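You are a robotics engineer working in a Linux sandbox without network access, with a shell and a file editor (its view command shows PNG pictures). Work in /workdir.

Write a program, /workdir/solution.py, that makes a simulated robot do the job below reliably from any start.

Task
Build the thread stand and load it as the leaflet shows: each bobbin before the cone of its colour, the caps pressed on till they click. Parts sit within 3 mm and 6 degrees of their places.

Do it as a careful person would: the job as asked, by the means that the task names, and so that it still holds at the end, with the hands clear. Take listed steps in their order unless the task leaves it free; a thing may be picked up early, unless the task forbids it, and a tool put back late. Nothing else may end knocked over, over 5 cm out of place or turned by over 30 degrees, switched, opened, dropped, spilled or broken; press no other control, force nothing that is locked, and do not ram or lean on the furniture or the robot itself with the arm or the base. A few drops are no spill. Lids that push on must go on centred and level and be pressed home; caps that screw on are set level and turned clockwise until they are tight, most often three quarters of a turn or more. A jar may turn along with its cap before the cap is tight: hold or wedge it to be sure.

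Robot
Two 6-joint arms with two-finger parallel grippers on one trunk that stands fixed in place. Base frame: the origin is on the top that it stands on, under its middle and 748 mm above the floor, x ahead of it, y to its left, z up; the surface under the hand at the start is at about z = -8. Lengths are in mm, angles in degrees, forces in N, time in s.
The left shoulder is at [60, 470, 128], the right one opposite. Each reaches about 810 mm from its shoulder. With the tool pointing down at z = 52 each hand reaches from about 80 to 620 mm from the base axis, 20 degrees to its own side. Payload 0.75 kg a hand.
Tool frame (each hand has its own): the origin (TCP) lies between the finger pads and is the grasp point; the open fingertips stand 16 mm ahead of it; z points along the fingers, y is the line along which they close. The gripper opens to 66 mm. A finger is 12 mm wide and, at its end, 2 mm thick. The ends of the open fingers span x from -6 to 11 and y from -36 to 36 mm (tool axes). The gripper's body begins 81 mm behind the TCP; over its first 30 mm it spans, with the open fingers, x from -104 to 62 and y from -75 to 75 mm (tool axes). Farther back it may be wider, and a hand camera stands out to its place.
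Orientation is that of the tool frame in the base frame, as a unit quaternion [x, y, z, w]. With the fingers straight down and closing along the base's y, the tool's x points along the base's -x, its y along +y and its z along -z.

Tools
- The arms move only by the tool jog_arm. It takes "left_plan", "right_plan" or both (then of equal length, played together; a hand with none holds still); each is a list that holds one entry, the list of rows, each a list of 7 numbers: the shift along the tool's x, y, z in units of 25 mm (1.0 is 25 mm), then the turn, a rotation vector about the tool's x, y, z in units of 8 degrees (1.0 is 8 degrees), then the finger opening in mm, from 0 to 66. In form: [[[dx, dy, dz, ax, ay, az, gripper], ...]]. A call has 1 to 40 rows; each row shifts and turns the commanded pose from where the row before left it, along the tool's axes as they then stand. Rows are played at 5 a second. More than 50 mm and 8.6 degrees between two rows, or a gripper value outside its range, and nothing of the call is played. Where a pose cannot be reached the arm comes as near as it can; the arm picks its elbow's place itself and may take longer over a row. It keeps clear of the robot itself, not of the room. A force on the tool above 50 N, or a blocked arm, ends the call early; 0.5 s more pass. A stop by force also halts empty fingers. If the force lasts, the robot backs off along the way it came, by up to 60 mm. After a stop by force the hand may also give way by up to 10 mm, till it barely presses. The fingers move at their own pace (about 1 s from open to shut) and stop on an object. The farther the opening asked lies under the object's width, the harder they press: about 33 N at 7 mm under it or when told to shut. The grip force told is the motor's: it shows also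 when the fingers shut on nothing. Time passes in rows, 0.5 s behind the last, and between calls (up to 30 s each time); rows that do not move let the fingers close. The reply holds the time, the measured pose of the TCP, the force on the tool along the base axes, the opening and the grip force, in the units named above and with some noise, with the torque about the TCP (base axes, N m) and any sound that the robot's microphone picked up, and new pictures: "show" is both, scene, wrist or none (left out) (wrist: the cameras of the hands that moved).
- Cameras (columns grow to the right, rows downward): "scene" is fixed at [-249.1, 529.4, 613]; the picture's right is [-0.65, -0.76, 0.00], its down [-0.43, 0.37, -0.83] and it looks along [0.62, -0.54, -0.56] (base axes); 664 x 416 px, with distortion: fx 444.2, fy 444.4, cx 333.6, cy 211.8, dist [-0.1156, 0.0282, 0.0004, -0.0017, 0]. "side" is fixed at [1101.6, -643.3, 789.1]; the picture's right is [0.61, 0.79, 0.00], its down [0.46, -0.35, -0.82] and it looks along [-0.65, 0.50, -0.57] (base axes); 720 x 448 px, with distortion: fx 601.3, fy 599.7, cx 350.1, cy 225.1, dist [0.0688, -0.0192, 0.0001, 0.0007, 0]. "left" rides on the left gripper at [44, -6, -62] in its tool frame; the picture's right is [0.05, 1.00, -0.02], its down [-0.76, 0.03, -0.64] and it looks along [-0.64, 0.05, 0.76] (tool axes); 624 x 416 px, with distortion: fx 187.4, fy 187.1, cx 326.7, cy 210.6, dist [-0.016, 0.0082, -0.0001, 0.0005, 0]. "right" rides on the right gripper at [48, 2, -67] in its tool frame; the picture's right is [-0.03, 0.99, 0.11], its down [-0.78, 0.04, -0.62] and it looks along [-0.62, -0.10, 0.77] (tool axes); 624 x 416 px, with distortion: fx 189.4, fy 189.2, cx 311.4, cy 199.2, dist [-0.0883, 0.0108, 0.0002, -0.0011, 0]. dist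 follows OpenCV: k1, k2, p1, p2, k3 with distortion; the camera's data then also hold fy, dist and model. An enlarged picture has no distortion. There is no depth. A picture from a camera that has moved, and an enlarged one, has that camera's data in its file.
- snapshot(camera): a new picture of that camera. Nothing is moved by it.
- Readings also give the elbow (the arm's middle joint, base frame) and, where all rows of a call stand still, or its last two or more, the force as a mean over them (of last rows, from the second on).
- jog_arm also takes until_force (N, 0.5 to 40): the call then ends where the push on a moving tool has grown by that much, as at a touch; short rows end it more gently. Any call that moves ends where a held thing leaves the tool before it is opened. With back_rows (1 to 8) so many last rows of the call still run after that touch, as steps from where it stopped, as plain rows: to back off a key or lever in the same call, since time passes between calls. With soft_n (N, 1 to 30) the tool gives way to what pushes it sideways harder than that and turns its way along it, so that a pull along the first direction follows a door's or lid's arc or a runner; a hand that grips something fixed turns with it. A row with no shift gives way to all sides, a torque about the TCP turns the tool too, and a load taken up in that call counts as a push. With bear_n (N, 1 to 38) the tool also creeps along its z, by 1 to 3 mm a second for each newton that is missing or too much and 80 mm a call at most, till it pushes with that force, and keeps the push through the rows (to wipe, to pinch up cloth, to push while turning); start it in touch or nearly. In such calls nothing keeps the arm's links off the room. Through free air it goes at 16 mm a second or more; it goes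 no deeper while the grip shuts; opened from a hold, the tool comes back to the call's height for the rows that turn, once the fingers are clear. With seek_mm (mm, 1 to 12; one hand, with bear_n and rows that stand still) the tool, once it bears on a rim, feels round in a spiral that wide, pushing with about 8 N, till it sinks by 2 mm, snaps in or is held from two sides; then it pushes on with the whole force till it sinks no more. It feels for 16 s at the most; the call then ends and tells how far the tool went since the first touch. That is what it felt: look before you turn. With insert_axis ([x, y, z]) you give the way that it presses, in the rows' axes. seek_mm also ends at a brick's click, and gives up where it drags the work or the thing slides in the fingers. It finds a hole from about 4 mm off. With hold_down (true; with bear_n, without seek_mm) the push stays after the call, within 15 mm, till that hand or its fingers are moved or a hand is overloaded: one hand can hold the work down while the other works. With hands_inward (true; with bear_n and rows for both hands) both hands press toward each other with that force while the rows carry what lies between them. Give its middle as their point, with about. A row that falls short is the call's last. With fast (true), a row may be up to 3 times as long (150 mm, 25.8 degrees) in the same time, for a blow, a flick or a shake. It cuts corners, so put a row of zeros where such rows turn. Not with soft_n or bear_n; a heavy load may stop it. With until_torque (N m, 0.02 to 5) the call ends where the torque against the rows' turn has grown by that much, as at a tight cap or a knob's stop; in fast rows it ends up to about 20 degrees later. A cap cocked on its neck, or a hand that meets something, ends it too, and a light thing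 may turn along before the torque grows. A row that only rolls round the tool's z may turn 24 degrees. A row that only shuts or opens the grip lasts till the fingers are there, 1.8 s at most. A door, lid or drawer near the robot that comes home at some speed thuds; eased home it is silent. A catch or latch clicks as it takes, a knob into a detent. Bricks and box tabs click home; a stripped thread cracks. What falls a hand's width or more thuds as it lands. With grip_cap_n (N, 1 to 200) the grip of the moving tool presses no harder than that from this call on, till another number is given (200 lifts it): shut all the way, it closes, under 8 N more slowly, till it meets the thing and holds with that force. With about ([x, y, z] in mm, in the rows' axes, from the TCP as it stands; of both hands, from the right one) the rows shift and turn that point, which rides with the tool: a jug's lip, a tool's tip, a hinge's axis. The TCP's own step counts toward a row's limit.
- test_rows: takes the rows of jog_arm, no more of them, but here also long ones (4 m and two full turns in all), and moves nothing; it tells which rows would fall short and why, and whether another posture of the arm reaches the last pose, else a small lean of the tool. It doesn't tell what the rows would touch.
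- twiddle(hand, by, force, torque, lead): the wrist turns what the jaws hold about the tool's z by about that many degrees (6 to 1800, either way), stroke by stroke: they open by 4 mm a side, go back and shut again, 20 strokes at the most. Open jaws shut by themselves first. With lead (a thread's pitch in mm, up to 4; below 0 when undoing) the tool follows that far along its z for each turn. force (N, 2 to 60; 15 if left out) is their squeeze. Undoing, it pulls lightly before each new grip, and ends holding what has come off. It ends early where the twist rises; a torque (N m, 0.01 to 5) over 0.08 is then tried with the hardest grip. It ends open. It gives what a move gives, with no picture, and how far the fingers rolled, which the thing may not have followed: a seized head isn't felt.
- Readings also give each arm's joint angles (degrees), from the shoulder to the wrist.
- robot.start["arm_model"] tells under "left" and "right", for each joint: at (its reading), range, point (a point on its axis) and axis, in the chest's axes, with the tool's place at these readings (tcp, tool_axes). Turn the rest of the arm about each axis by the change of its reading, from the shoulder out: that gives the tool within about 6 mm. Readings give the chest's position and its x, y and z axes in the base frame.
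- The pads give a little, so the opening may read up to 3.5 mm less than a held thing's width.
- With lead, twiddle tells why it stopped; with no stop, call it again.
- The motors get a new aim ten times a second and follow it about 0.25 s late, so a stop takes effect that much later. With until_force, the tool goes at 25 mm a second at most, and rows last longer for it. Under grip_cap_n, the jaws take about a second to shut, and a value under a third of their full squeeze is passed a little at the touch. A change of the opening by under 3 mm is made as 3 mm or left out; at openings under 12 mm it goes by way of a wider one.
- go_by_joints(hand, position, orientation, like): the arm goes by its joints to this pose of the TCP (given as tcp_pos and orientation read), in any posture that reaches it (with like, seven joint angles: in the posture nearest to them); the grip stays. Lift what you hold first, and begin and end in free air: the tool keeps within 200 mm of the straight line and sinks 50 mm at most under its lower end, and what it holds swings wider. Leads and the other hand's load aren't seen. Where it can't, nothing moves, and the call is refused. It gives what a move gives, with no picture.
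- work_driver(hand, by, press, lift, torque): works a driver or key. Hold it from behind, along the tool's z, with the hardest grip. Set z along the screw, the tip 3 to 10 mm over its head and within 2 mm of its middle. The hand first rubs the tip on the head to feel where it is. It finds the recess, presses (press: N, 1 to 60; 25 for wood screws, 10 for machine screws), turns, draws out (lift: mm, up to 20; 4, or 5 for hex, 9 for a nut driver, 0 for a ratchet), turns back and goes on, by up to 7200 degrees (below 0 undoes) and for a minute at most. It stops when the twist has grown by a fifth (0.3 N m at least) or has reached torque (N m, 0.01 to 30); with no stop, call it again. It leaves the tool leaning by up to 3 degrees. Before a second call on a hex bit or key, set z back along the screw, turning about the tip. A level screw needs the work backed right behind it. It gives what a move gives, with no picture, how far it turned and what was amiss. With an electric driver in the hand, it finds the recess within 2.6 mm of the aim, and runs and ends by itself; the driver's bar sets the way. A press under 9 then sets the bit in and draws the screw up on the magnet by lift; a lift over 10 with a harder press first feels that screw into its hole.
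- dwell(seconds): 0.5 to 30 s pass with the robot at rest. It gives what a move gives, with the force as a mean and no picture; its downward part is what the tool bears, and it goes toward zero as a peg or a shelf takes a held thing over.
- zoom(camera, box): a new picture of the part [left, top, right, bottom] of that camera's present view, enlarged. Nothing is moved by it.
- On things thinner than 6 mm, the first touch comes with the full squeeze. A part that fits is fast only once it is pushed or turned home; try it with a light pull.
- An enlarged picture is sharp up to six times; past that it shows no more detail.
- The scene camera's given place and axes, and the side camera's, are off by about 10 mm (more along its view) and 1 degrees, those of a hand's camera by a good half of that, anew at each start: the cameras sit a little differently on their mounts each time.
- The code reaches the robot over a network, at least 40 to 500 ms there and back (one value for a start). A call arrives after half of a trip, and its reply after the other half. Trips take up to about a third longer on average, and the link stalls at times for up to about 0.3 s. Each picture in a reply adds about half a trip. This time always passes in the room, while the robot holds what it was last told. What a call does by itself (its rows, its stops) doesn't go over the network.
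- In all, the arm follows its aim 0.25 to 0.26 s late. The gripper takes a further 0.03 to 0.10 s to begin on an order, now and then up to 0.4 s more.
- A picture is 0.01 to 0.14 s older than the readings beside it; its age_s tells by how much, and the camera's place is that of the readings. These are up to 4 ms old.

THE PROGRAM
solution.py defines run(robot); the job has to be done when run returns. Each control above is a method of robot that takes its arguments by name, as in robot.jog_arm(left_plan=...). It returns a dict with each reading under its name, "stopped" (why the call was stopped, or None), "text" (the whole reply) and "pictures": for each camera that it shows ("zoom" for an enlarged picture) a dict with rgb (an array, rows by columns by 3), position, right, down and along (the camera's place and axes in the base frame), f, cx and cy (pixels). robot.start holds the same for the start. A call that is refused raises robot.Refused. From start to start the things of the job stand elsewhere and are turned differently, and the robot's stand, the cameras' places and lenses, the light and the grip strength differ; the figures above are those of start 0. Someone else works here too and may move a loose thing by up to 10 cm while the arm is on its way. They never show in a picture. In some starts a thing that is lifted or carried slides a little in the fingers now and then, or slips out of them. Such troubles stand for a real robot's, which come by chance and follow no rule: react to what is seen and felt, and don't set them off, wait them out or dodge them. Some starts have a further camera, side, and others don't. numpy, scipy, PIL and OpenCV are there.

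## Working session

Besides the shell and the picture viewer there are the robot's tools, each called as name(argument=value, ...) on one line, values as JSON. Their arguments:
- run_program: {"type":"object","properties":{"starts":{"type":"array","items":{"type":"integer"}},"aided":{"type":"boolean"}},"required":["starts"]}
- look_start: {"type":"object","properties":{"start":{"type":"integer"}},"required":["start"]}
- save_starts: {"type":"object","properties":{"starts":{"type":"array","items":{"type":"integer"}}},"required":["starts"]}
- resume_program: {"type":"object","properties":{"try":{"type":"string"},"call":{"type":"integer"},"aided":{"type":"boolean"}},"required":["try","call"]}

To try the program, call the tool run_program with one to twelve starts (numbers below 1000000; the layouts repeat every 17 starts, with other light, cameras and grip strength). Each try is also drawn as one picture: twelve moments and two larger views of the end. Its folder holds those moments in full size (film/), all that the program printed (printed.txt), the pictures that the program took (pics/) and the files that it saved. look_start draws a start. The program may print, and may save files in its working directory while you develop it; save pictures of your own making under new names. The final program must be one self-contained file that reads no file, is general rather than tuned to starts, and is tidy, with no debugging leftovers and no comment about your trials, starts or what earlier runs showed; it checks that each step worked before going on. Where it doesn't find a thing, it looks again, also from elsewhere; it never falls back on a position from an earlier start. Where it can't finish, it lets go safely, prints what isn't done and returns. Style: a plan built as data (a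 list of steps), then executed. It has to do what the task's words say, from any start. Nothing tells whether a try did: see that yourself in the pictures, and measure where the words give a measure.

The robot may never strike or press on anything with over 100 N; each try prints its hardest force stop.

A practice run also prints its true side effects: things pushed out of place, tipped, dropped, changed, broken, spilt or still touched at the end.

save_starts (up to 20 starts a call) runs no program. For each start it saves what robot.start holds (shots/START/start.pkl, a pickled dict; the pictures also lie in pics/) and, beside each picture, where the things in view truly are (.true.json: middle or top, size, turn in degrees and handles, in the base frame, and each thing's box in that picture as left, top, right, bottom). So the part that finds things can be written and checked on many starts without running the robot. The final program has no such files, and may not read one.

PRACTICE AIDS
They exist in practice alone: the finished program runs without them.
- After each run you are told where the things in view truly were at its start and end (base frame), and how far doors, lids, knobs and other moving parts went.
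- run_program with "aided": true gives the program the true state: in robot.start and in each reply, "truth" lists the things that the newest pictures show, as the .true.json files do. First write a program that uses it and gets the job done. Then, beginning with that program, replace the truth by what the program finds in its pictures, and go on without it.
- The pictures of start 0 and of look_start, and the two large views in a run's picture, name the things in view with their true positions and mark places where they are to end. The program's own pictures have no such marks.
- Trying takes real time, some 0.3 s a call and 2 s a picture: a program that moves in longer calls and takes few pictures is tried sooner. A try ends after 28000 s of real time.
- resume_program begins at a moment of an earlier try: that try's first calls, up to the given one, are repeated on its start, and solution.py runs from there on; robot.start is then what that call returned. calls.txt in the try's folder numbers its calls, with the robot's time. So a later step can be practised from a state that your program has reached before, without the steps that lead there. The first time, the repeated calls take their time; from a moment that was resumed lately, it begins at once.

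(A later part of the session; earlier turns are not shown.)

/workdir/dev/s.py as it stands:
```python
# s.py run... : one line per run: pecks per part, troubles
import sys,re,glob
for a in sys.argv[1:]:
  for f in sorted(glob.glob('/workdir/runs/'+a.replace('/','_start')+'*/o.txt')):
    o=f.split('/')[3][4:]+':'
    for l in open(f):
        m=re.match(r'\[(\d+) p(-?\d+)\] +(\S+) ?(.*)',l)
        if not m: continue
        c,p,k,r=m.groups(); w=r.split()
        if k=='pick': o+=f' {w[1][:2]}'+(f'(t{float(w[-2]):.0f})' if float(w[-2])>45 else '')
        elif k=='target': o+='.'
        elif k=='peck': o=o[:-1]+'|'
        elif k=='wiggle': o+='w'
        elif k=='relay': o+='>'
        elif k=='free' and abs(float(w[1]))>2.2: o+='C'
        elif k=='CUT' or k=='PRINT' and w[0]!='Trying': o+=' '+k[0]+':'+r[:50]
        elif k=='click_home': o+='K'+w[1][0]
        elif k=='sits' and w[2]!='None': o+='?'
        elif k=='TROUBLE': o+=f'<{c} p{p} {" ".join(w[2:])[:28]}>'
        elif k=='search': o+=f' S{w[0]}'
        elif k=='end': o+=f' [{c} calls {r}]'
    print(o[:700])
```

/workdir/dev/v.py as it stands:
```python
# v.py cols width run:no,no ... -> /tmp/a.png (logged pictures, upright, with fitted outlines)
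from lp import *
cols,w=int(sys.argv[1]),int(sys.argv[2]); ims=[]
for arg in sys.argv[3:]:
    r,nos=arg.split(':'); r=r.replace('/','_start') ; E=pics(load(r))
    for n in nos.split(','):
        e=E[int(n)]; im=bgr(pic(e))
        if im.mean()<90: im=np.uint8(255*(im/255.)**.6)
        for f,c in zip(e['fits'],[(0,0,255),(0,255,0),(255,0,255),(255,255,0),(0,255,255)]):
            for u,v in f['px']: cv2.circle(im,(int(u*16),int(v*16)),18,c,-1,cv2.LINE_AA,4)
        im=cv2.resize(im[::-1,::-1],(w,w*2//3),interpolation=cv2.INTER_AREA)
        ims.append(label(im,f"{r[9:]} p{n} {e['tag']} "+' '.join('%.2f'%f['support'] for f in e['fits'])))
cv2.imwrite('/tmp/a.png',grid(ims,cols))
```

run_program(starts=[137,140,143,145,147,149,150,152], aided=true)

```text
start 137: the program ran to its end; ended at 1285 s after 746 calls; force stops 0; side effects: none; picture: runs/022_start137/film.png
truly, at the start (base frame, mm): thread stand base middle [334.0, 4.0, 47.0], turned -84.0 degrees; spool pin middle [396.0, 380.0, 57.0], turned -102.0 degrees; red thread cone middle [431.0, -203.0, 36.0], turned 10.0 degrees; red bobbin middle [290.0, -400.0, 4.0], turned 60.0 degrees; spool pin middle [270.0, 351.0, 52.0], turned 154.0 degrees; yellow thread cone middle [357.0, -205.0, 36.0], turned -84.0 degrees; yellow bobbin middle [306.0, -342.0, 10.0], turned -148.0 degrees; spool pin middle [325.0, 215.0, 54.0], turned -80.0 degrees; green thread cone middle [396.0, -306.0, 36.0], turned 176.0 degrees; green bobbin middle [450.0, -252.0, 10.0], turned 109.0 degrees; spool pin middle [389.0, 222.0, 54.0], turned -143.0 degrees; blue thread cone middle [235.0, -321.0, 36.0], turned 111.0 degrees; blue bobbin middle [282.0, -286.0, 10.0], turned -70.0 degrees; mast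 rod middle [344.0, 342.0, 55.0], turned -39.0 degrees; thread guide bar middle [212.0, -9.0, 11.0], turned -84.0 degrees; spool cap middle [261.0, 216.0, 13.0], turned 55.0 degrees
truly, at the end (base frame, mm): thread stand base middle [334.0, 4.0, 47.0], turned -84.0 degrees; spool pin middle [337.0, 39.0, 60.0], turned -144.0 degrees; red thread cone middle [330.0, 108.0, 62.0], turned -20.0 degrees; red bobbin middle [278.0, 102.0, 31.0], turned 42.0 degrees; spool pin middle [329.0, 107.0, 60.0], turned 124.0 degrees; yellow thread cone middle [336.0, 39.0, 62.0], turned -66.0 degrees; yellow bobbin middle [286.0, 34.0, 31.0], turned -105.0 degrees; spool pin middle [344.0, -29.0, 60.0], turned -96.0 degrees; green thread cone middle [345.0, -28.0, 62.0], turned -153.0 degrees; green bobbin middle [294.0, -35.0, 31.0], turned -148.0 degrees; spool pin middle [351.0, -97.0, 60.0], turned -150.0 degrees; blue thread cone middle [352.0, -96.0, 62.0], turned 125.0 degrees; blue bobbin middle [301.0, -102.0, 31.0], turned -50.0 degrees; mast rod middle [385.0, 10.0, 120.0], turned -67.0 degrees; thread guide bar middle [385.0, 10.0, 161.0], turned -85.0 degrees; spool cap middle [351.0, -97.0, 104.0], turned 142.0 degrees

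start 140: the program ran to its end; ended at 1374 s after 777 calls; force stops 0; side effects: none; picture: runs/022_start140/film.png
truly, at the start (base frame, mm): thread stand base middle [306.0, -21.0, 42.0], turned -88.0 degrees; spool pin middle [331.0, 434.0, 4.0], turned 49.0 degrees; red thread cone middle [383.0, -246.0, 31.0], turned -76.0 degrees; red bobbin middle [202.0, -312.0, 4.0], turned 90.0 degrees; spool pin middle [256.0, 301.0, 47.0], turned 123.0 degrees; yellow thread cone middle [311.0, -232.0, 31.0], turned -88.0 degrees; yellow bobbin middle [196.0, -188.0, 4.0], turned 20.0 degrees; spool pin middle [314.0, 191.0, 49.0], turned -47.0 degrees; green thread cone middle [361.0, -334.0, 31.0], turned 36.0 degrees; green bobbin middle [353.0, -375.0, 4.0], turned 143.0 degrees; spool pin middle [378.0, 193.0, 49.0], turned -154.0 degrees; blue thread cone middle [277.0, -281.0, 31.0], turned 5.0 degrees; blue bobbin middle [301.0, -346.0, 4.0], turned 178.0 degrees; mast rod middle [343.0, 317.0, 50.0], turned 171.0 degrees; thread guide bar middle [183.0, -24.0, 6.0], turned -88.0 degrees; spool cap middle [214.0, 386.0, 2.0], turned 63.0 degrees
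truly, at the end (base frame, mm): thread stand base middle [306.0, -19.0, 42.0], turned -89.0 degrees; spool pin middle [310.0, 84.0, 55.0], turned -148.0 degrees; red thread cone middle [310.0, 86.0, 57.0], turned -38.0 degrees; red bobbin middle [259.0, 84.0, 26.0], turned 130.0 degrees; spool pin middle [312.0, 15.0, 55.0], turned 100.0 degrees; yellow thread cone middle [312.0, 16.0, 57.0], turned -75.0 degrees; yellow bobbin middle [261.0, 14.0, 26.0], turned 24.0 degrees; spool pin middle [313.0, -53.0, 55.0], turned -52.0 degrees; green thread cone middle [313.0, -53.0, 57.0], turned 74.0 degrees; green bobbin middle [262.0, -54.0, 26.0], turned 127.0 degrees; spool pin middle [314.0, -122.0, 55.0], turned 172.0 degrees; blue thread cone middle [315.0, -121.0, 57.0], turned -5.0 degrees; blue bobbin middle [263.0, -123.0, 26.0], turned -156.0 degrees; mast rod middle [357.0, -18.0, 116.0], turned 128.0 degrees; thread guide bar middle [357.0, -18.0, 157.0], turned -89.0 degrees; spool cap middle [310.0, 84.0, 99.0], turned 27.0 degrees

start 143: the program ran to its end; ended at 1553 s after 794 calls; force stops 0; side effects: none; picture: runs/022_start143/film.png
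truly, at the start (base frame, mm): thread stand base middle [339.0, -4.0, 39.0], turned -87.0 degrees; spool pin middle [244.0, 283.0, 9.0], turned 70.0 degrees; red thread cone middle [424.0, -203.0, 29.0], turned -87.0 degrees; red bobbin middle [212.0, -200.0, 3.0], turned 112.0 degrees; spool pin middle [399.0, 264.0, 46.0], turned 72.0 degrees; yellow thread cone middle [349.0, -207.0, 29.0], turned -87.0 degrees; yellow bobbin middle [252.0, -303.0, 3.0], turned 68.0 degrees; spool pin middle [341.0, 199.0, 46.0], turned 4.0 degrees; green thread cone middle [422.0, -266.0, 29.0], turned 172.0 degrees; green bobbin middle [319.0, -330.0, 3.0], turned -5.0 degrees; spool pin middle [402.0, 202.0, 46.0], turned 113.0 degrees; blue thread cone middle [334.0, -292.0, 29.0], turned -68.0 degrees; blue bobbin middle [258.0, -225.0, 3.0], turned -37.0 degrees; mast rod middle [366.0, 321.0, 47.0], turned -133.0 degrees; thread guide bar middle [220.0, -11.0, 5.0], turned -87.0 degrees; spool cap middle [213.0, 318.0, 7.0], turned -98.0 degrees
truly, at the end (base frame, mm): thread stand base middle [340.0, -2.0, 39.0], turned -88.0 degrees; spool pin middle [342.0, 98.0, 52.0], turned -137.0 degrees; red thread cone middle [342.0, 98.0, 54.0], turned -3.0 degrees; red bobbin middle [293.0, 96.0, 24.0], turned 139.0 degrees; spool pin middle [345.0, 32.0, 52.0], turned 50.0 degrees; yellow thread cone middle [345.0, 33.0, 54.0], turned -71.0 degrees; yellow bobbin middle [295.0, 30.0, 24.0], turned 95.0 degrees; spool pin middle [348.0, -35.0, 52.0], turned -8.0 degrees; green thread cone middle [348.0, -33.0, 54.0], turned -162.0 degrees; green bobbin middle [298.0, -36.0, 24.0], turned -2.0 degrees; spool pin middle [351.0, -101.0, 52.0], turned 82.0 degrees; blue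 thread cone middle [351.0, -100.0, 54.0], turned -37.0 degrees; blue bobbin middle [301.0, -102.0, 24.0], turned -33.0 degrees; mast rod middle [389.0, 0.0, 110.0], turned -167.0 degrees; thread guide bar middle [389.0, 0.0, 150.0], turned -87.0 degrees; spool cap middle [345.0, 32.0, 95.0], turned -106.0 degrees

start 145: the program ran to its end; ended at 1254 s after 725 calls; force stops 0; side effects: none; picture: runs/022_start145/film.png
truly, at the start (base frame, mm): thread stand base middle [333.0, -41.0, 39.0], turned -86.0 degrees; spool pin middle [387.0, 352.0, 38.0], turned 179.0 degrees; red thread cone middle [421.0, -239.0, 28.0], turned -86.0 degrees; red bobbin middle [284.0, -354.0, 3.0], turned 125.0 degrees; spool pin middle [166.0, 244.0, 44.0], turned -59.0 degrees; yellow thread cone middle [345.0, -244.0, 28.0], turned -86.0 degrees; yellow bobbin middle [334.0, -422.0, -3.0], turned 72.0 degrees; spool pin middle [333.0, 162.0, 45.0], turned -40.0 degrees; green thread cone middle [345.0, -354.0, 28.0], turned 165.0 degrees; green bobbin middle [420.0, -359.0, 3.0], turned 90.0 degrees; spool pin middle [394.0, 166.0, 45.0], turned 131.0 degrees; blue thread cone middle [233.0, -275.0, 28.0], turned 161.0 degrees; blue bobbin middle [528.0, -282.0, -3.0], turned 116.0 degrees; mast rod middle [356.0, 284.0, 46.0], turned 70.0 degrees; thread guide bar middle [214.0, -49.0, 4.0], turned -86.0 degrees; spool cap middle [257.0, 285.0, 6.0], turned 109.0 degrees
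truly, at the end (base frame, mm): thread stand base middle [333.0, -42.0, 39.0], turned -86.0 degrees; spool pin middle [333.0, 57.0, 51.0], turned 133.0 degrees; red thread cone middle [332.0, 58.0, 53.0], turned -75.0 degrees; red bobbin middle [284.0, 55.0, 24.0], turned 175.0 degrees; spool pin middle [337.0, -8.0, 51.0], turned -54.0 degrees; yellow thread cone middle [338.0, -8.0, 53.0], turned -57.0 degrees; yellow bobbin middle [288.0, -11.0, 24.0], turned 63.0 degrees; spool pin middle [341.0, -74.0, 51.0], turned -49.0 degrees; green thread cone middle [341.0, -74.0, 53.0], turned -166.0 degrees; green bobbin middle [292.0, -77.0, 24.0], turned 120.0 degrees; spool pin middle [345.0, -140.0, 51.0], turned 135.0 degrees; blue thread cone middle [346.0, -139.0, 53.0], turned 162.0 degrees; blue bobbin middle [297.0, -143.0, 24.0], turned 76.0 degrees; mast rod middle [382.0, -38.0, 110.0], turned 25.0 degrees; thread guide bar middle [382.0, -39.0, 149.0], turned -86.0 degrees; spool cap middle [337.0, -8.0, 94.0], turned 88.0 degrees

start 147: the program ran to its end; ended at 1460 s after 564 calls; force stops 0; side effects: none; picture: runs/022_start147/film.png
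truly, at the start (base frame, mm): thread stand base middle [297.0, -13.0, 44.0], turned -91.0 degrees; spool pin middle [393.0, 347.0, 53.0], turned -91.0 degrees; red thread cone middle [389.0, -346.0, 33.0], turned -155.0 degrees; red bobbin middle [226.0, -311.0, 7.0], turned -23.0 degrees; spool pin middle [468.0, 268.0, 7.0], turned 103.0 degrees; yellow thread cone middle [353.0, -214.0, 33.0], turned -89.0 degrees; yellow bobbin middle [234.0, -256.0, 7.0], turned -87.0 degrees; spool pin middle [314.0, 196.0, 51.0], turned 154.0 degrees; green thread cone middle [274.0, -313.0, 33.0], turned 174.0 degrees; green bobbin middle [177.0, -229.0, 7.0], turned 83.0 degrees; spool pin middle [378.0, 195.0, 51.0], turned 0.0 degrees; blue thread cone middle [300.0, -211.0, 33.0], turned -176.0 degrees; blue bobbin middle [331.0, -264.0, 7.0], turned 120.0 degrees; mast rod middle [348.0, 320.0, 52.0], turned -147.0 degrees; thread guide bar middle [175.0, -11.0, 8.0], turned -91.0 degrees; spool cap middle [157.0, 340.0, 10.0], turned 27.0 degrees
truly, at the end (base frame, mm): thread stand base middle [297.0, -13.0, 44.0], turned -91.0 degrees; spool pin middle [393.0, 341.0, 53.0], turned -90.0 degrees; red thread cone middle [389.0, -346.0, 33.0], turned -155.0 degrees; red bobbin middle [254.0, 91.0, 28.0], turned 24.0 degrees; spool pin middle [304.0, 21.0, 57.0], turned 29.0 degrees; yellow thread cone middle [353.0, -214.0, 33.0], turned -89.0 degrees; yellow bobbin middle [253.0, 22.0, 28.0], turned -109.0 degrees; spool pin middle [303.0, -47.0, 57.0], turned 142.0 degrees; green thread cone middle [274.0, -313.0, 33.0], turned 174.0 degrees; green bobbin middle [252.0, -46.0, 28.0], turned 82.0 degrees; spool pin middle [301.0, -116.0, 57.0], turned -26.0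 degrees; blue thread cone middle [300.0, -211.0, 33.0], turned -176.0 degrees; blue bobbin middle [250.0, -116.0, 28.0], turned -120.0 degrees; mast rod middle [348.0, 320.0, 52.0], turned -147.0 degrees; thread guide bar middle [175.0, -11.0, 8.0], turned -91.0 degrees; spool cap middle [157.0, 340.0, 10.0], turned 27.0 degrees

start 149: the program ran to its end; ended at 1292 s after 777 calls; force stops 0; side effects: none; picture: runs/022_start149/film.png
truly, at the start (base frame, mm): thread stand base middle [358.0, -33.0, 43.0], turned -94.0 degrees; spool pin middle [476.0, 349.0, 42.0], turned 164.0 degrees; red thread cone middle [415.0, -237.0, 33.0], turned -94.0 degrees; red bobbin middle [257.0, -358.0, 8.0], turned 39.0 degrees; spool pin middle [494.0, 211.0, 52.0], turned 173.0 degrees; yellow thread cone middle [341.0, -232.0, 33.0], turned -94.0 degrees; yellow bobbin middle [277.0, -245.0, 8.0], turned 15.0 degrees; spool pin middle [290.0, 157.0, 13.0], turned -57.0 degrees; green thread cone middle [535.0, -331.0, 27.0], turned 58.0 degrees; green bobbin middle [212.0, -353.0, 8.0], turned 127.0 degrees; spool pin middle [446.0, 161.0, 49.0], turned 87.0 degrees; blue thread cone middle [410.0, -336.0, 33.0], turned 132.0 degrees; blue bobbin middle [361.0, -346.0, 8.0], turned 120.0 degrees; mast rod middle [425.0, 281.0, 50.0], turned -86.0 degrees; thread guide bar middle [241.0, -24.0, 9.0], turned -94.0 degrees; spool cap middle [343.0, 345.0, 5.0], turned -175.0 degrees
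truly, at the end (base frame, mm): thread stand base middle [360.0, -35.0, 43.0], turned -94.0 degrees; spool pin middle [363.0, -68.0, 55.0], turned 125.0 degrees; red thread cone middle [372.0, 63.0, 57.0], turned -62.0 degrees; red bobbin middle [324.0, 65.0, 28.0], turned 35.0 degrees; spool pin middle [368.0, -3.0, 55.0], turned 144.0 degrees; yellow thread cone middle [368.0, -3.0, 57.0], turned -76.0 degrees; yellow bobbin middle [320.0, 1.0, 28.0], turned 23.0 degrees; spool pin middle [372.0, 62.0, 55.0], turned 3.0 degrees; green thread cone middle [364.0, -68.0, 57.0], turned 103.0 degrees; green bobbin middle [314.0, -64.0, 28.0], turned 122.0 degrees; spool pin middle [358.0, -133.0, 55.0], turned 44.0 degrees; blue thread cone middle [358.0, -132.0, 57.0], turned 151.0 degrees; blue bobbin middle [310.0, -128.0, 28.0], turned 165.0 degrees; mast rod middle [408.0, -38.0, 113.0], turned -116.0 degrees; thread guide bar middle [408.0, -38.0, 152.0], turned -94.0 degrees; spool cap middle [372.0, 62.0, 97.0], turned -156.0 degrees

start 150: the program ran to its end; ended at 1383 s after 791 calls; force stops 0; side effects: none; picture: runs/022_start150/film.png
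truly, at the start (base frame, mm): thread stand base middle [352.0, -8.0, 43.0], turned -83.0 degrees; spool pin middle [483.0, 344.0, 6.0], turned -98.0 degrees; red thread cone middle [455.0, -209.0, 32.0], turned -83.0 degrees; red bobbin middle [440.0, -391.0, 0.0], turned 172.0 degrees; spool pin middle [398.0, 274.0, 50.0], turned -165.0 degrees; yellow thread cone middle [377.0, -218.0, 32.0], turned -83.0 degrees; yellow bobbin middle [602.0, -245.0, 0.0], turned -65.0 degrees; spool pin middle [342.0, 203.0, 50.0], turned -87.0 degrees; green thread cone middle [374.0, -302.0, 32.0], turned 81.0 degrees; green bobbin middle [485.0, -249.0, 6.0], turned 28.0 degrees; spool pin middle [405.0, 210.0, 50.0], turned -177.0 degrees; blue thread cone middle [473.0, -308.0, 32.0], turned 151.0 degrees; blue bobbin middle [375.0, -346.0, 6.0], turned -174.0 degrees; mast rod middle [359.0, 331.0, 51.0], turned 62.0 degrees; thread guide bar middle [230.0, -23.0, 7.0], turned -83.0 degrees; spool cap middle [266.0, 396.0, 3.0], turned -137.0 degrees
truly, at the end (base frame, mm): thread stand base middle [354.0, -5.0, 43.0], turned -84.0 degrees; spool pin middle [349.0, 98.0, 56.0], turned -155.0 degrees; red thread cone middle [348.0, 98.0, 58.0], turned -75.0 degrees; red bobbin middle [298.0, 93.0, 27.0], turned 172.0 degrees; spool pin middle [357.0, 30.0, 56.0], turned -180.0 degrees; yellow thread cone middle [357.0, 31.0, 58.0], turned -64.0 degrees; yellow bobbin middle [306.0, 25.0, 27.0], turned -21.0 degrees; spool pin middle [371.0, -107.0, 56.0], turned -79.0 degrees; green thread cone middle [363.0, -37.0, 58.0], turned 111.0 degrees; green bobbin middle [313.0, -44.0, 27.0], turned 141.0 degrees; spool pin middle [363.0, -38.0, 56.0], turned 157.0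 degrees; blue thread cone middle [372.0, -107.0, 58.0], turned 170.0 degrees; blue bobbin middle [321.0, -112.0, 27.0], turned 167.0 degrees; mast rod middle [404.0, 1.0, 117.0], turned 59.0 degrees; thread guide bar middle [405.0, 1.0, 158.0], turned -84.0 degrees; spool cap middle [357.0, 30.0, 101.0], turned -163.0 degrees

start 152: the program ran to its end; ended at 1303 s after 697 calls; force stops 0; side effects: none; picture: runs/022_start152/film.png
truly, at the start (base frame, mm): thread stand base middle [358.0, -13.0, 38.0], turned -86.0 degrees; spool pin middle [354.0, 249.0, 45.0], turned -138.0 degrees; red thread cone middle [444.0, -210.0, 28.0], turned -86.0 degrees; red bobbin middle [278.0, -278.0, 2.0], turned 3.0 degrees; spool pin middle [494.0, 313.0, 2.0], turned 56.0 degrees; yellow thread cone middle [369.0, -214.0, 28.0], turned -86.0 degrees; yellow bobbin middle [334.0, -348.0, 2.0], turned -129.0 degrees; spool pin middle [358.0, 189.0, 45.0], turned 48.0 degrees; green thread cone middle [439.0, -263.0, 28.0], turned 180.0 degrees; green bobbin middle [567.0, -263.0, -3.0], turned -44.0 degrees; spool pin middle [419.0, 192.0, 45.0], turned 54.0 degrees; blue thread cone middle [366.0, -318.0, 28.0], turned 138.0 degrees; blue bobbin middle [296.0, -241.0, 2.0], turned 100.0 degrees; mast rod middle [382.0, 309.0, 46.0], turned 32.0 degrees; thread guide bar middle [240.0, -20.0, 4.0], turned -86.0 degrees; spool cap middle [280.0, 385.0, 0.0], turned -125.0 degrees
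truly, at the end (base frame, mm): thread stand base middle [358.0, -13.0, 38.0], turned -86.0 degrees; spool pin middle [365.0, -45.0, 50.0], turned -160.0 degrees; red thread cone middle [358.0, 85.0, 52.0], turned -77.0 degrees; red bobbin middle [309.0, 82.0, 23.0], turned 5.0 degrees; spool pin middle [358.0, 85.0, 50.0], turned -162.0 degrees; yellow thread cone middle [362.0, 21.0, 52.0], turned -58.0 degrees; yellow bobbin middle [313.0, 17.0, 23.0], turned -139.0 degrees; spool pin middle [362.0, 20.0, 50.0], turned 40.0 degrees; green thread cone middle [366.0, -45.0, 52.0], turned -154.0 degrees; green bobbin middle [317.0, -48.0, 23.0], turned -5.0 degrees; spool pin middle [370.0, -111.0, 50.0], turned 66.0 degrees; blue thread cone middle [371.0, -111.0, 52.0], turned 165.0 degrees; blue bobbin middle [321.0, -114.0, 23.0], turned 103.0 degrees; mast rod middle [406.0, -10.0, 108.0], turned 13.0 degrees; thread guide bar middle [406.0, -10.0, 148.0], turned -87.0 degrees; spool cap middle [362.0, 20.0, 93.0], turned -158.0 degrees
```

```bash
cd /workdir/dev && python3 s.py 022 && cat /tmp/mc.txt | grep -c . && grep "FAIL\|LOOP\|Error" /tmp/mc.txt
```

```text
start137: bo<57 p24 it is not where it was seen> S3 bo|ww|ww|ww|ww| bo| bo|w bo| pi| pi| pi| pi|w co| co| co| co| ca|wKT ca|KT ca|KT ca|KT ma| ba|ww|? P:The stand is built and loaded. [746 calls cpu 49 t 1285 mem 323]
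start140: bo| bo| bo| bo| pi|ww| pi|ww| pi| pi(t65)|w co| co| co| co<466 p88 it is not where it was seen> S3 co| ca|KT ca|KT ca|KT ca|KT ma| ba..| P:The stand is built and loaded. [777 calls cpu 133 t 1374 mem 354]
start143: bo| bo| bo| bo| pi|w pi|ww| pi|ww| pi(t65)| co| co| co| co<466 p88 it is not where it was seen> S3 co| ca|KT ca|ww|KT ca|KT ca|KT ma| ba| P:The stand is built and loaded. [794 calls cpu 128 t 1553 mem 352]
start145: bo| bo| bo| bo| pi| pi| pi| pi| co| co| co| co| ca|wKT ca|KT ca|CCKT ca|KT ma| ba|ww.| P:The stand is built and loaded. [725 calls cpu 50 t 1254 mem 309]
start147: bo| bo|ww| bo| bo| pi| pi| pi<246 p60 it is not where it was seen> S3 pi(t95)> pi(t65)| S16 S16 S16 S16 S16 P:Giving up: the grey pin at station 1 keeps failing P:Not done: the grey pin at station 1; the red cone  [564 calls cpu 710 t 1460 mem 505]
start149: bo| bo| bo| bo|ww|w pi| pi| pi|w pi(t65)|w co| co| co| co| ca|CCKT ca|KFKT ca|KT ca|KT ma| ba|? P:The stand is built and loaded. [777 calls cpu 131 t 1292 mem 351]
start150: bo|w bo| bo| bo|w pi|ww| pi| pi| pi(t65)| co| co| co| co| ca|wKT ca|wKT ca|KT ca...|KT ma||| ba.|? P:The stand is built and loaded. [791 calls cpu 134 t 1383 mem 353]
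start152: bo|w bo| bo| bo| pi|w pi| pi| pi(t95)> pi(t65)|w co<322 p69 it is not where it was seen> S3 co| co| co| co| ca|KT ca|wKT ca|KT ca|KT ma| ba| P:The stand is built and loaded. [697 calls cpu 131 t 1302 mem 349]
84
8 cap [-42 173 -12] ax-1.0/158 FAIL 29s
13 cap [-65 262 -12] ax-1.0/-67 FAIL 31s
113 pin [60 79  5] ax-0.4/-0 FAIL 25s
204 cap [-79 277 -12] ax-1.0/-151 FAIL 23s
302 cap [-68 172 -12] ax-1.0/10 FAIL 39s
304 cap [-26 230 -12] ax-1.0/2 FAIL 50s
402 cap [-10 191   3] ax-1.0/56 FAIL 98s
505 cap [-117  211  -12] ax-1.0/28 FAIL 29s
```

```bash
cd /workdir/dev
sed -n '/^\[246 /,$p' ../runs/022_start147/o.txt | grep "pick\|maybe\|closer\|refuted\|found\|search\|gone" | grep -v PRINT| cut -c1-130 | head -32; grep "found grey pin" ../runs/022_start147/o.txt | head -4;  grep -h -B1 -A4 "not where" ../runs/022_start1{37,40,43,52}/o.txt | grep "pick\|found" | cut -c1-120; python3 v.py 3 416 022/147:60,61,62,63,64,65
```

```text
[246 p60] pick grey pin left 0.02 0.47 [1.1 -1.3 5.3] tilt 5.00 True
[253 p63] search 3 ['grey pin']
[253 p63]   maybe pin 0.49
[255 p64]    closer pin 0.44
[255 p64] refuted pin 0.44 ['steel', 'grey', 'yellow'] [-13.2 363.0 -1.1] -0.15
[257 p65] pick grey pin left 0.34 0.84 [-0.8 0.9 0.5] tilt 95.00 True
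[276 p67] pick grey pin left 3.23 0.80 [0.5 -1.9 -0.6] tilt 65.00 True
[341 p89] search 16 ['grey pin']
[341 p89]   maybe pin 0.59
[343 p90]    closer pin 0.30
[343 p90] refuted pin 0.30 ['steel', 'grey', 'green'] [332.7 -487.6 -11.7] -0.13
[343 p90]   maybe pin 0.58
[346 p91]    closer pin 0.48
[346 p91] refuted pin 0.48 ['steel', 'grey'] [-14.9 361.1 -7.5] -0.04
[346 p91]   maybe pin 0.57
[348 p92]    closer pin 0.53
[348 p92] refuted pin 0.53 ['steel', 'grey', 'yellow'] [81.6 372.4 14.1] -0.28
[348 p92]   maybe pin 0.57
[350 p93]    closer pin 0.45
[350 p93] refuted pin 0.45 ['steel', 'grey', 'yellow'] [90.3 360.9 -16.2] 1.00
[350 p93]   maybe pin 0.56
[353 p94]    closer pin 0.20
[353 p94] refuted pin 0.20 ['steel', 'grey', 'green'] [342.4 -495.0 -6.8] -0.14
[353 p94]   maybe pin 0.54
[355 p95]    closer pin 0.79
[357 p96]    closer pin 0.87
[357 p96] refuted pin 0.87 ['steel', 'grey'] [4.9 -103.2 -11.6] 1.00
[357 p96]   maybe pin 0.53
[360 p97]    closer pin 0.41
[360 p97] refuted pin 0.41 ['steel', 'grey'] [76.5 361.1 -6.2] 0.01
[360 p97]   maybe pin 0.51
[362 p98]    closer pin 0.46
[47 p20] found grey pin 0.94 [12.7 209.7 -19.4] 1.00
[47 p20] found grey pin 0.91 [76.4 209.0 -19.3] 1.00
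[47 p20] found grey pin 0.84 [89.0 361.3 -21.3] 1.00
[54 p23] found grey pin 0.87 [118.1 283.9 -7.7] -0.11
[57 p24] pick red bobbin right 0.55 0.19 [-0.8 9.6 3.3] tilt 15.00 True
[64 p27] found red bobbin 0.92 [-154.9 -473.4 -27.5] 1.00
[67 p28] pick red bobbin right 1.05 0.93 [0.0 -0.2 2.9] tilt 15.00 True
[466 p88] pick blue cone right 0.00 0.02 [-5.9 4.9 -0.1] tilt 15.00 True
[473 p91] found blue cone 0.95 [-103.3 -221.2 -21.6] 1.00
[475 p92] pick blue cone right 0.00 0.90 [1.2 0.5 0.7] tilt 15.00 True
[466 p88] pick blue cone right 0.01 0.13 [0.2 -14.4 -2.6] tilt 15.00 True
[473 p91] found blue cone 0.90 [27.8 -290.3 -20.9] 1.00
[475 p92] pick blue cone right 0.01 0.92 [0.4 0.3 0.8] tilt 15.00 True
[322 p69] pick red cone right 0.86 0.16 [0.4 0.8 1.4] tilt 25.00 True
[329 p72] found red cone 0.92 [39.8 -166.6 -20.6] 1.00
[331 p73] pick red cone right 0.58 0.85 [1.2 0.3 0.5] tilt 25.00 True
```

View /tmp/a.png

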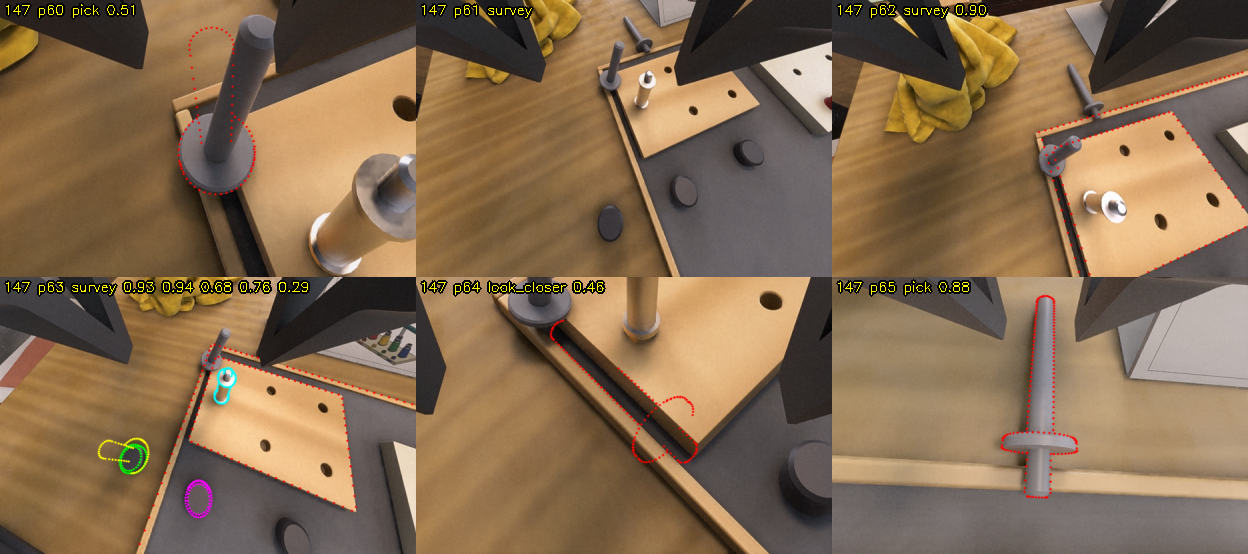

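```bash
cd /workdir/dev && f(){ awk -v K="$2" -v N="$3" '/ pick /{k=$5; if(k==K)n++} k==K&&n==N' ../runs/022_start$1/o.txt | grep "load\|target\|peck\|wiggle\|miss\|sits\|home\|free\|inspect.* 0\.[0-6]" | grep -v inspect | cut -c1-110; echo; }; f 137 bobbin 2; f 150 mast 1; f 150 cap 4 | head -7; f 140 bar 1; f 149 bar 1;  f 150 bar 1
```

```text
[76 p30]   load 0.80 104 [0.0 -0.4 -0.6 -0.2 0.5 -0.1]
[76 p30]   target 0.85 43 [0.1 0.1 -0.3] stand True [-1.0 -1.4 -0.1]
[82 p30]   peck [2.9 -0.9 0.6] 6.10 0.87
[83 p30]   wiggle [3.5 0.7 0.5] 5.80 0.64
[84 p30]   wiggle [4.0 1.9 0.5] 6.00 0.38
[88 p32]   load 0.81 104 [-0.1 -0.0 -0.1 0.2 0.1 -0.0]
[88 p32]   target 0.88 43 [-0.0 0.1 -0.4] stand True [0.1 -0.2 -0.1]
[90 p32]   peck [3.3 -0.9 0.5] 4.90 0.81
[91 p32]   wiggle [3.5 0.1 0.6] 4.60 0.70
[92 p32]   wiggle [3.6 0.1 0.7] 5.20 0.87
[96 p34]   load 0.85 103 [0.8 0.3 -0.2 0.1 -4.0 0.2]
[96 p34]   target 0.82 45 [0.1 0.2 -0.4] stand True [-0.5 -0.1 -0.0]
[102 p34]   peck [1.7 -0.9 0.0] 3.90 0.77
[103 p34]   wiggle [2.3 0.6 -0.1] 4.90 0.70
[104 p34]   wiggle [2.4 1.7 -0.1] 6.40 0.29
[108 p36]   load 0.81 105 [-0.6 -0.1 0.5 0.1 3.8 -0.0]
[108 p36]   target 0.83 44 [-0.0 0.1 -0.6] stand True [0.3 -0.2 -0.1]
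[112 p36]   peck [1.2 -0.5 0.9] 6.50 0.37
[113 p36]   wiggle [1.4 -0.3 0.9] 4.10 0.53
[116 p36]   wiggle [2.2 1.0 0.8] 6.20 0.28
[120 p38]   load 0.83 106 [0.1 0.4 0.1 0.5 0.1 0.1]
[120 p38]   target 0.87 43 [0.1 0.2 -0.2] stand True [-0.2 0.4 0.0]
[124 p38]   peck [0.3 -0.5 -5.7] 0.00 0.95
[129 p39]   load 0.83 106 [0.1 -0.2 -0.8 -0.2 -0.4 -0.1]
[129 p39]   miss [-0.5 0.2 1.0] 0.74
[131 p39]   home [-0.5 0.3 1.0] False
[133 p40]   free [0.0 -0.5 -1.0] 0.65
[136 p41]   sits red bobbin None 0.93 [-0.0 0.4 1.1 -0.2 0.2 0.0]

[683 p127]   load 0.81 124 [-0.1 -0.3 2.2 -0.5 0.2 0.0]
[683 p127]   target 0.96 72 [-0.5 0.5 1.3] stand True [0.4 0.1 0.0]
[692 p127]   peck [0.0 -0.3 -3.5] -1.20 1.05
[695 p128]   load 0.75 112 [-0.3 0.2 0.2 0.1 -0.8 -0.0]
[695 p128]   miss [0.5 -0.8 15.7] 0.19
[699 p130]   load 0.69 121 [1.8 0.4 -0.6 0.3 -1.4 -0.0]
[699 p130]   target 0.90 72 [-0.2 0.6 1.4] stand True [-0.2 0.1 0.0]
[717 p130]   peck [-0.9 0.1 -3.3] 4.70 1.56
[718 p131]   load 0.73 119 [0.0 -0.6 0.5 0.0 -0.3 0.0]
[718 p131]   miss [-1.4 -0.3 16.9] 1.27
[722 p133]   load 0.83 119 [0.0 0.6 -0.3 -0.0 0.7 0.1]
[722 p133]   target 0.95 72 [-0.5 0.5 1.4] stand True [0.2 -0.0 -0.0]
[731 p133]   peck [1.3 -0.0 -3.7] -0.80 0.78
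[739 p134]   load 0.74 97 [2.5 0.1 0.1 0.3 -2.5 0.0]
[739 p134]   miss [1.4 -1.2 -2.6] 0.18
[743 p134]   home [1.2 -1.4 -2.9] False
[747 p135]   sits steel mast None 0.71 [0.6 -0.4 0.4 -0.1 -0.3 -0.0]

[632 p115]   load 0.89 76 [0.6 0.5 0.2 0.5 0.1 -0.0]
[632 p115]   target 0.46 9 [1.5 -0.3 0.7] stand True [0.0 -0.5 0.0]
[635 p117]   load 0.89 76 [-0.0 -0.0 -0.1 -0.1 -0.2 -0.0]
[635 p117]   target 0.00 0 [0.0 0.0 0.0] stand True [-0.2 0.0 -0.0]
[638 p119]   load 0.90 76 [-0.1 -0.3 0.1 0.1 0.2 -0.0]
[638 p119]   target 0.52 9 [1.6 -0.1 0.8] stand True [-0.1 -0.3 0.0]
[641 p121]   load 0.91 76 [0.0 0.1 0.4 -0.2 -0.1 0.0]
[740 p129]   load 0.96 91 [0.1 -0.2 0.8 0.1 -0.0 0.2]
[740 p129]   target 0.58 57 [0.2 -0.2 0.5] stand True [-0.7 -0.5 -0.0]
[743 p131]   load 0.93 91 [0.2 -0.2 -0.4 -0.0 -0.0 0.0]
[743 p131]   target 0.58 100 [-0.2 0.2 -0.7] stand True [0.2 -0.3 -0.0]
[746 p133]   load 0.97 91 [-0.1 -0.0 0.2 -0.1 -0.0 -0.1]
[746 p133]   target 0.66 58 [0.5 -0.0 0.4] stand True [-0.2 -0.1 -0.0]
[757 p133]   peck [-0.1 0.1 -5.3] -5.10 1.65
[763 p134]   load 0.91 83 [0.2 -0.2 0.1 0.2 -0.1 -0.1]
[763 p134]   miss [-0.5 -0.1 -1.4] 2.86
[766 p134]   home [-0.1 0.2 -1.4] False
[770 p135]   sits teal bar None 0.82 [0.4 -0.2 -0.1 -0.8 0.0 0.3]
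[777 p137] PRINT The stand is built and loaded.

[744 p124]   load 0.95 91 [-0.2 0.0 1.7 -0.2 -0.0 0.1]
[744 p124]   target 0.69 99 [-0.0 -0.2 -0.1] stand True [-0.6 -0.9 0.0]
[751 p124]   peck [-0.7 -0.2 -4.6] -2.50 1.60
[760 p125]   load 0.89 86 [-0.1 0.5 -0.5 -0.0 0.0 -0.1]
[760 p125]   miss [1.4 2.1 -1.4] 2.22
[762 p125]   home [1.8 2.7 0.2] False
[766 p126]   sits teal bar None 0.88 [0.5 -0.1 -0.2 -0.5 -0.0 -0.1]
[774 p130]   sits steel mast -25 0.72 [-0.2 0.6 0.7 -0.1 0.1 0.0]
[777 p130] PRINT The stand is built and loaded.

[757 p138]   load 0.92 91 [0.0 -0.4 1.9 0.1 0.1 -0.4]
[757 p138]   target 0.58 64 [0.3 -0.8 0.0] stand True [0.1 0.1 -0.0]
[760 p140]   load 0.95 91 [-0.2 -0.3 0.2 -0.0 0.0 0.1]
[760 p140]   target 0.63 65 [-0.0 -0.7 0.2] stand True [0.1 0.3 0.0]
[767 p140]   peck [0.8 -0.3 -4.6] -3.70 1.36
[772 p141]   load 0.92 86 [0.1 0.5 -0.2 -0.0 0.0 0.0]
[772 p141]   miss [-0.2 -0.7 -1.3] 2.62
[776 p141]   home [-0.2 -0.9 -1.2] False
[780 p142]   sits teal bar None 0.87 [-0.7 0.7 -0.2 0.3 -0.0 -0.4]
[788 p146]   sits steel mast -25 0.61 [-1.1 1.0 1.0 0.3 0.9 -0.0]
[791 p146] PRINT The stand is built and loaded.
```

```bash
cd /workdir && wc -l src/*.py && cat dev/build.sh
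```

```text
    18 src/00_head.py
   296 src/10_geometry.py
   245 src/20_vision.py
   351 src/30_arm.py
   174 src/40_scene.py
   255 src/50_planner.py
   215 src/55_lookout.py
   446 src/60_job.py
  2000 total
#!/bin/bash
# build.sh [lib|dev files...] -> solution.py ; always also dev/sol.py (library only). note(...) lines are dev only.
cd /workdir
python3 - "$@" <<'PY'
import glob,sys,re
t='\n\n\n'.join(open(f).read().strip('\n') for f in sorted(glob.glob('src/*.py')))+'\n'
open('dev/sol.py','w').write(t+'def note(*a): pass\n')
if not sys.argv[1:]: open('solution.py','w').write(re.sub(r'(?m)^ *note\(.*\n','',t))
elif sys.argv[1:]!=['lib']: open('solution.py','w').write(t+''.join('\n\n'+open('dev/'+f).read() for f in sys.argv[1:]))
PY
```

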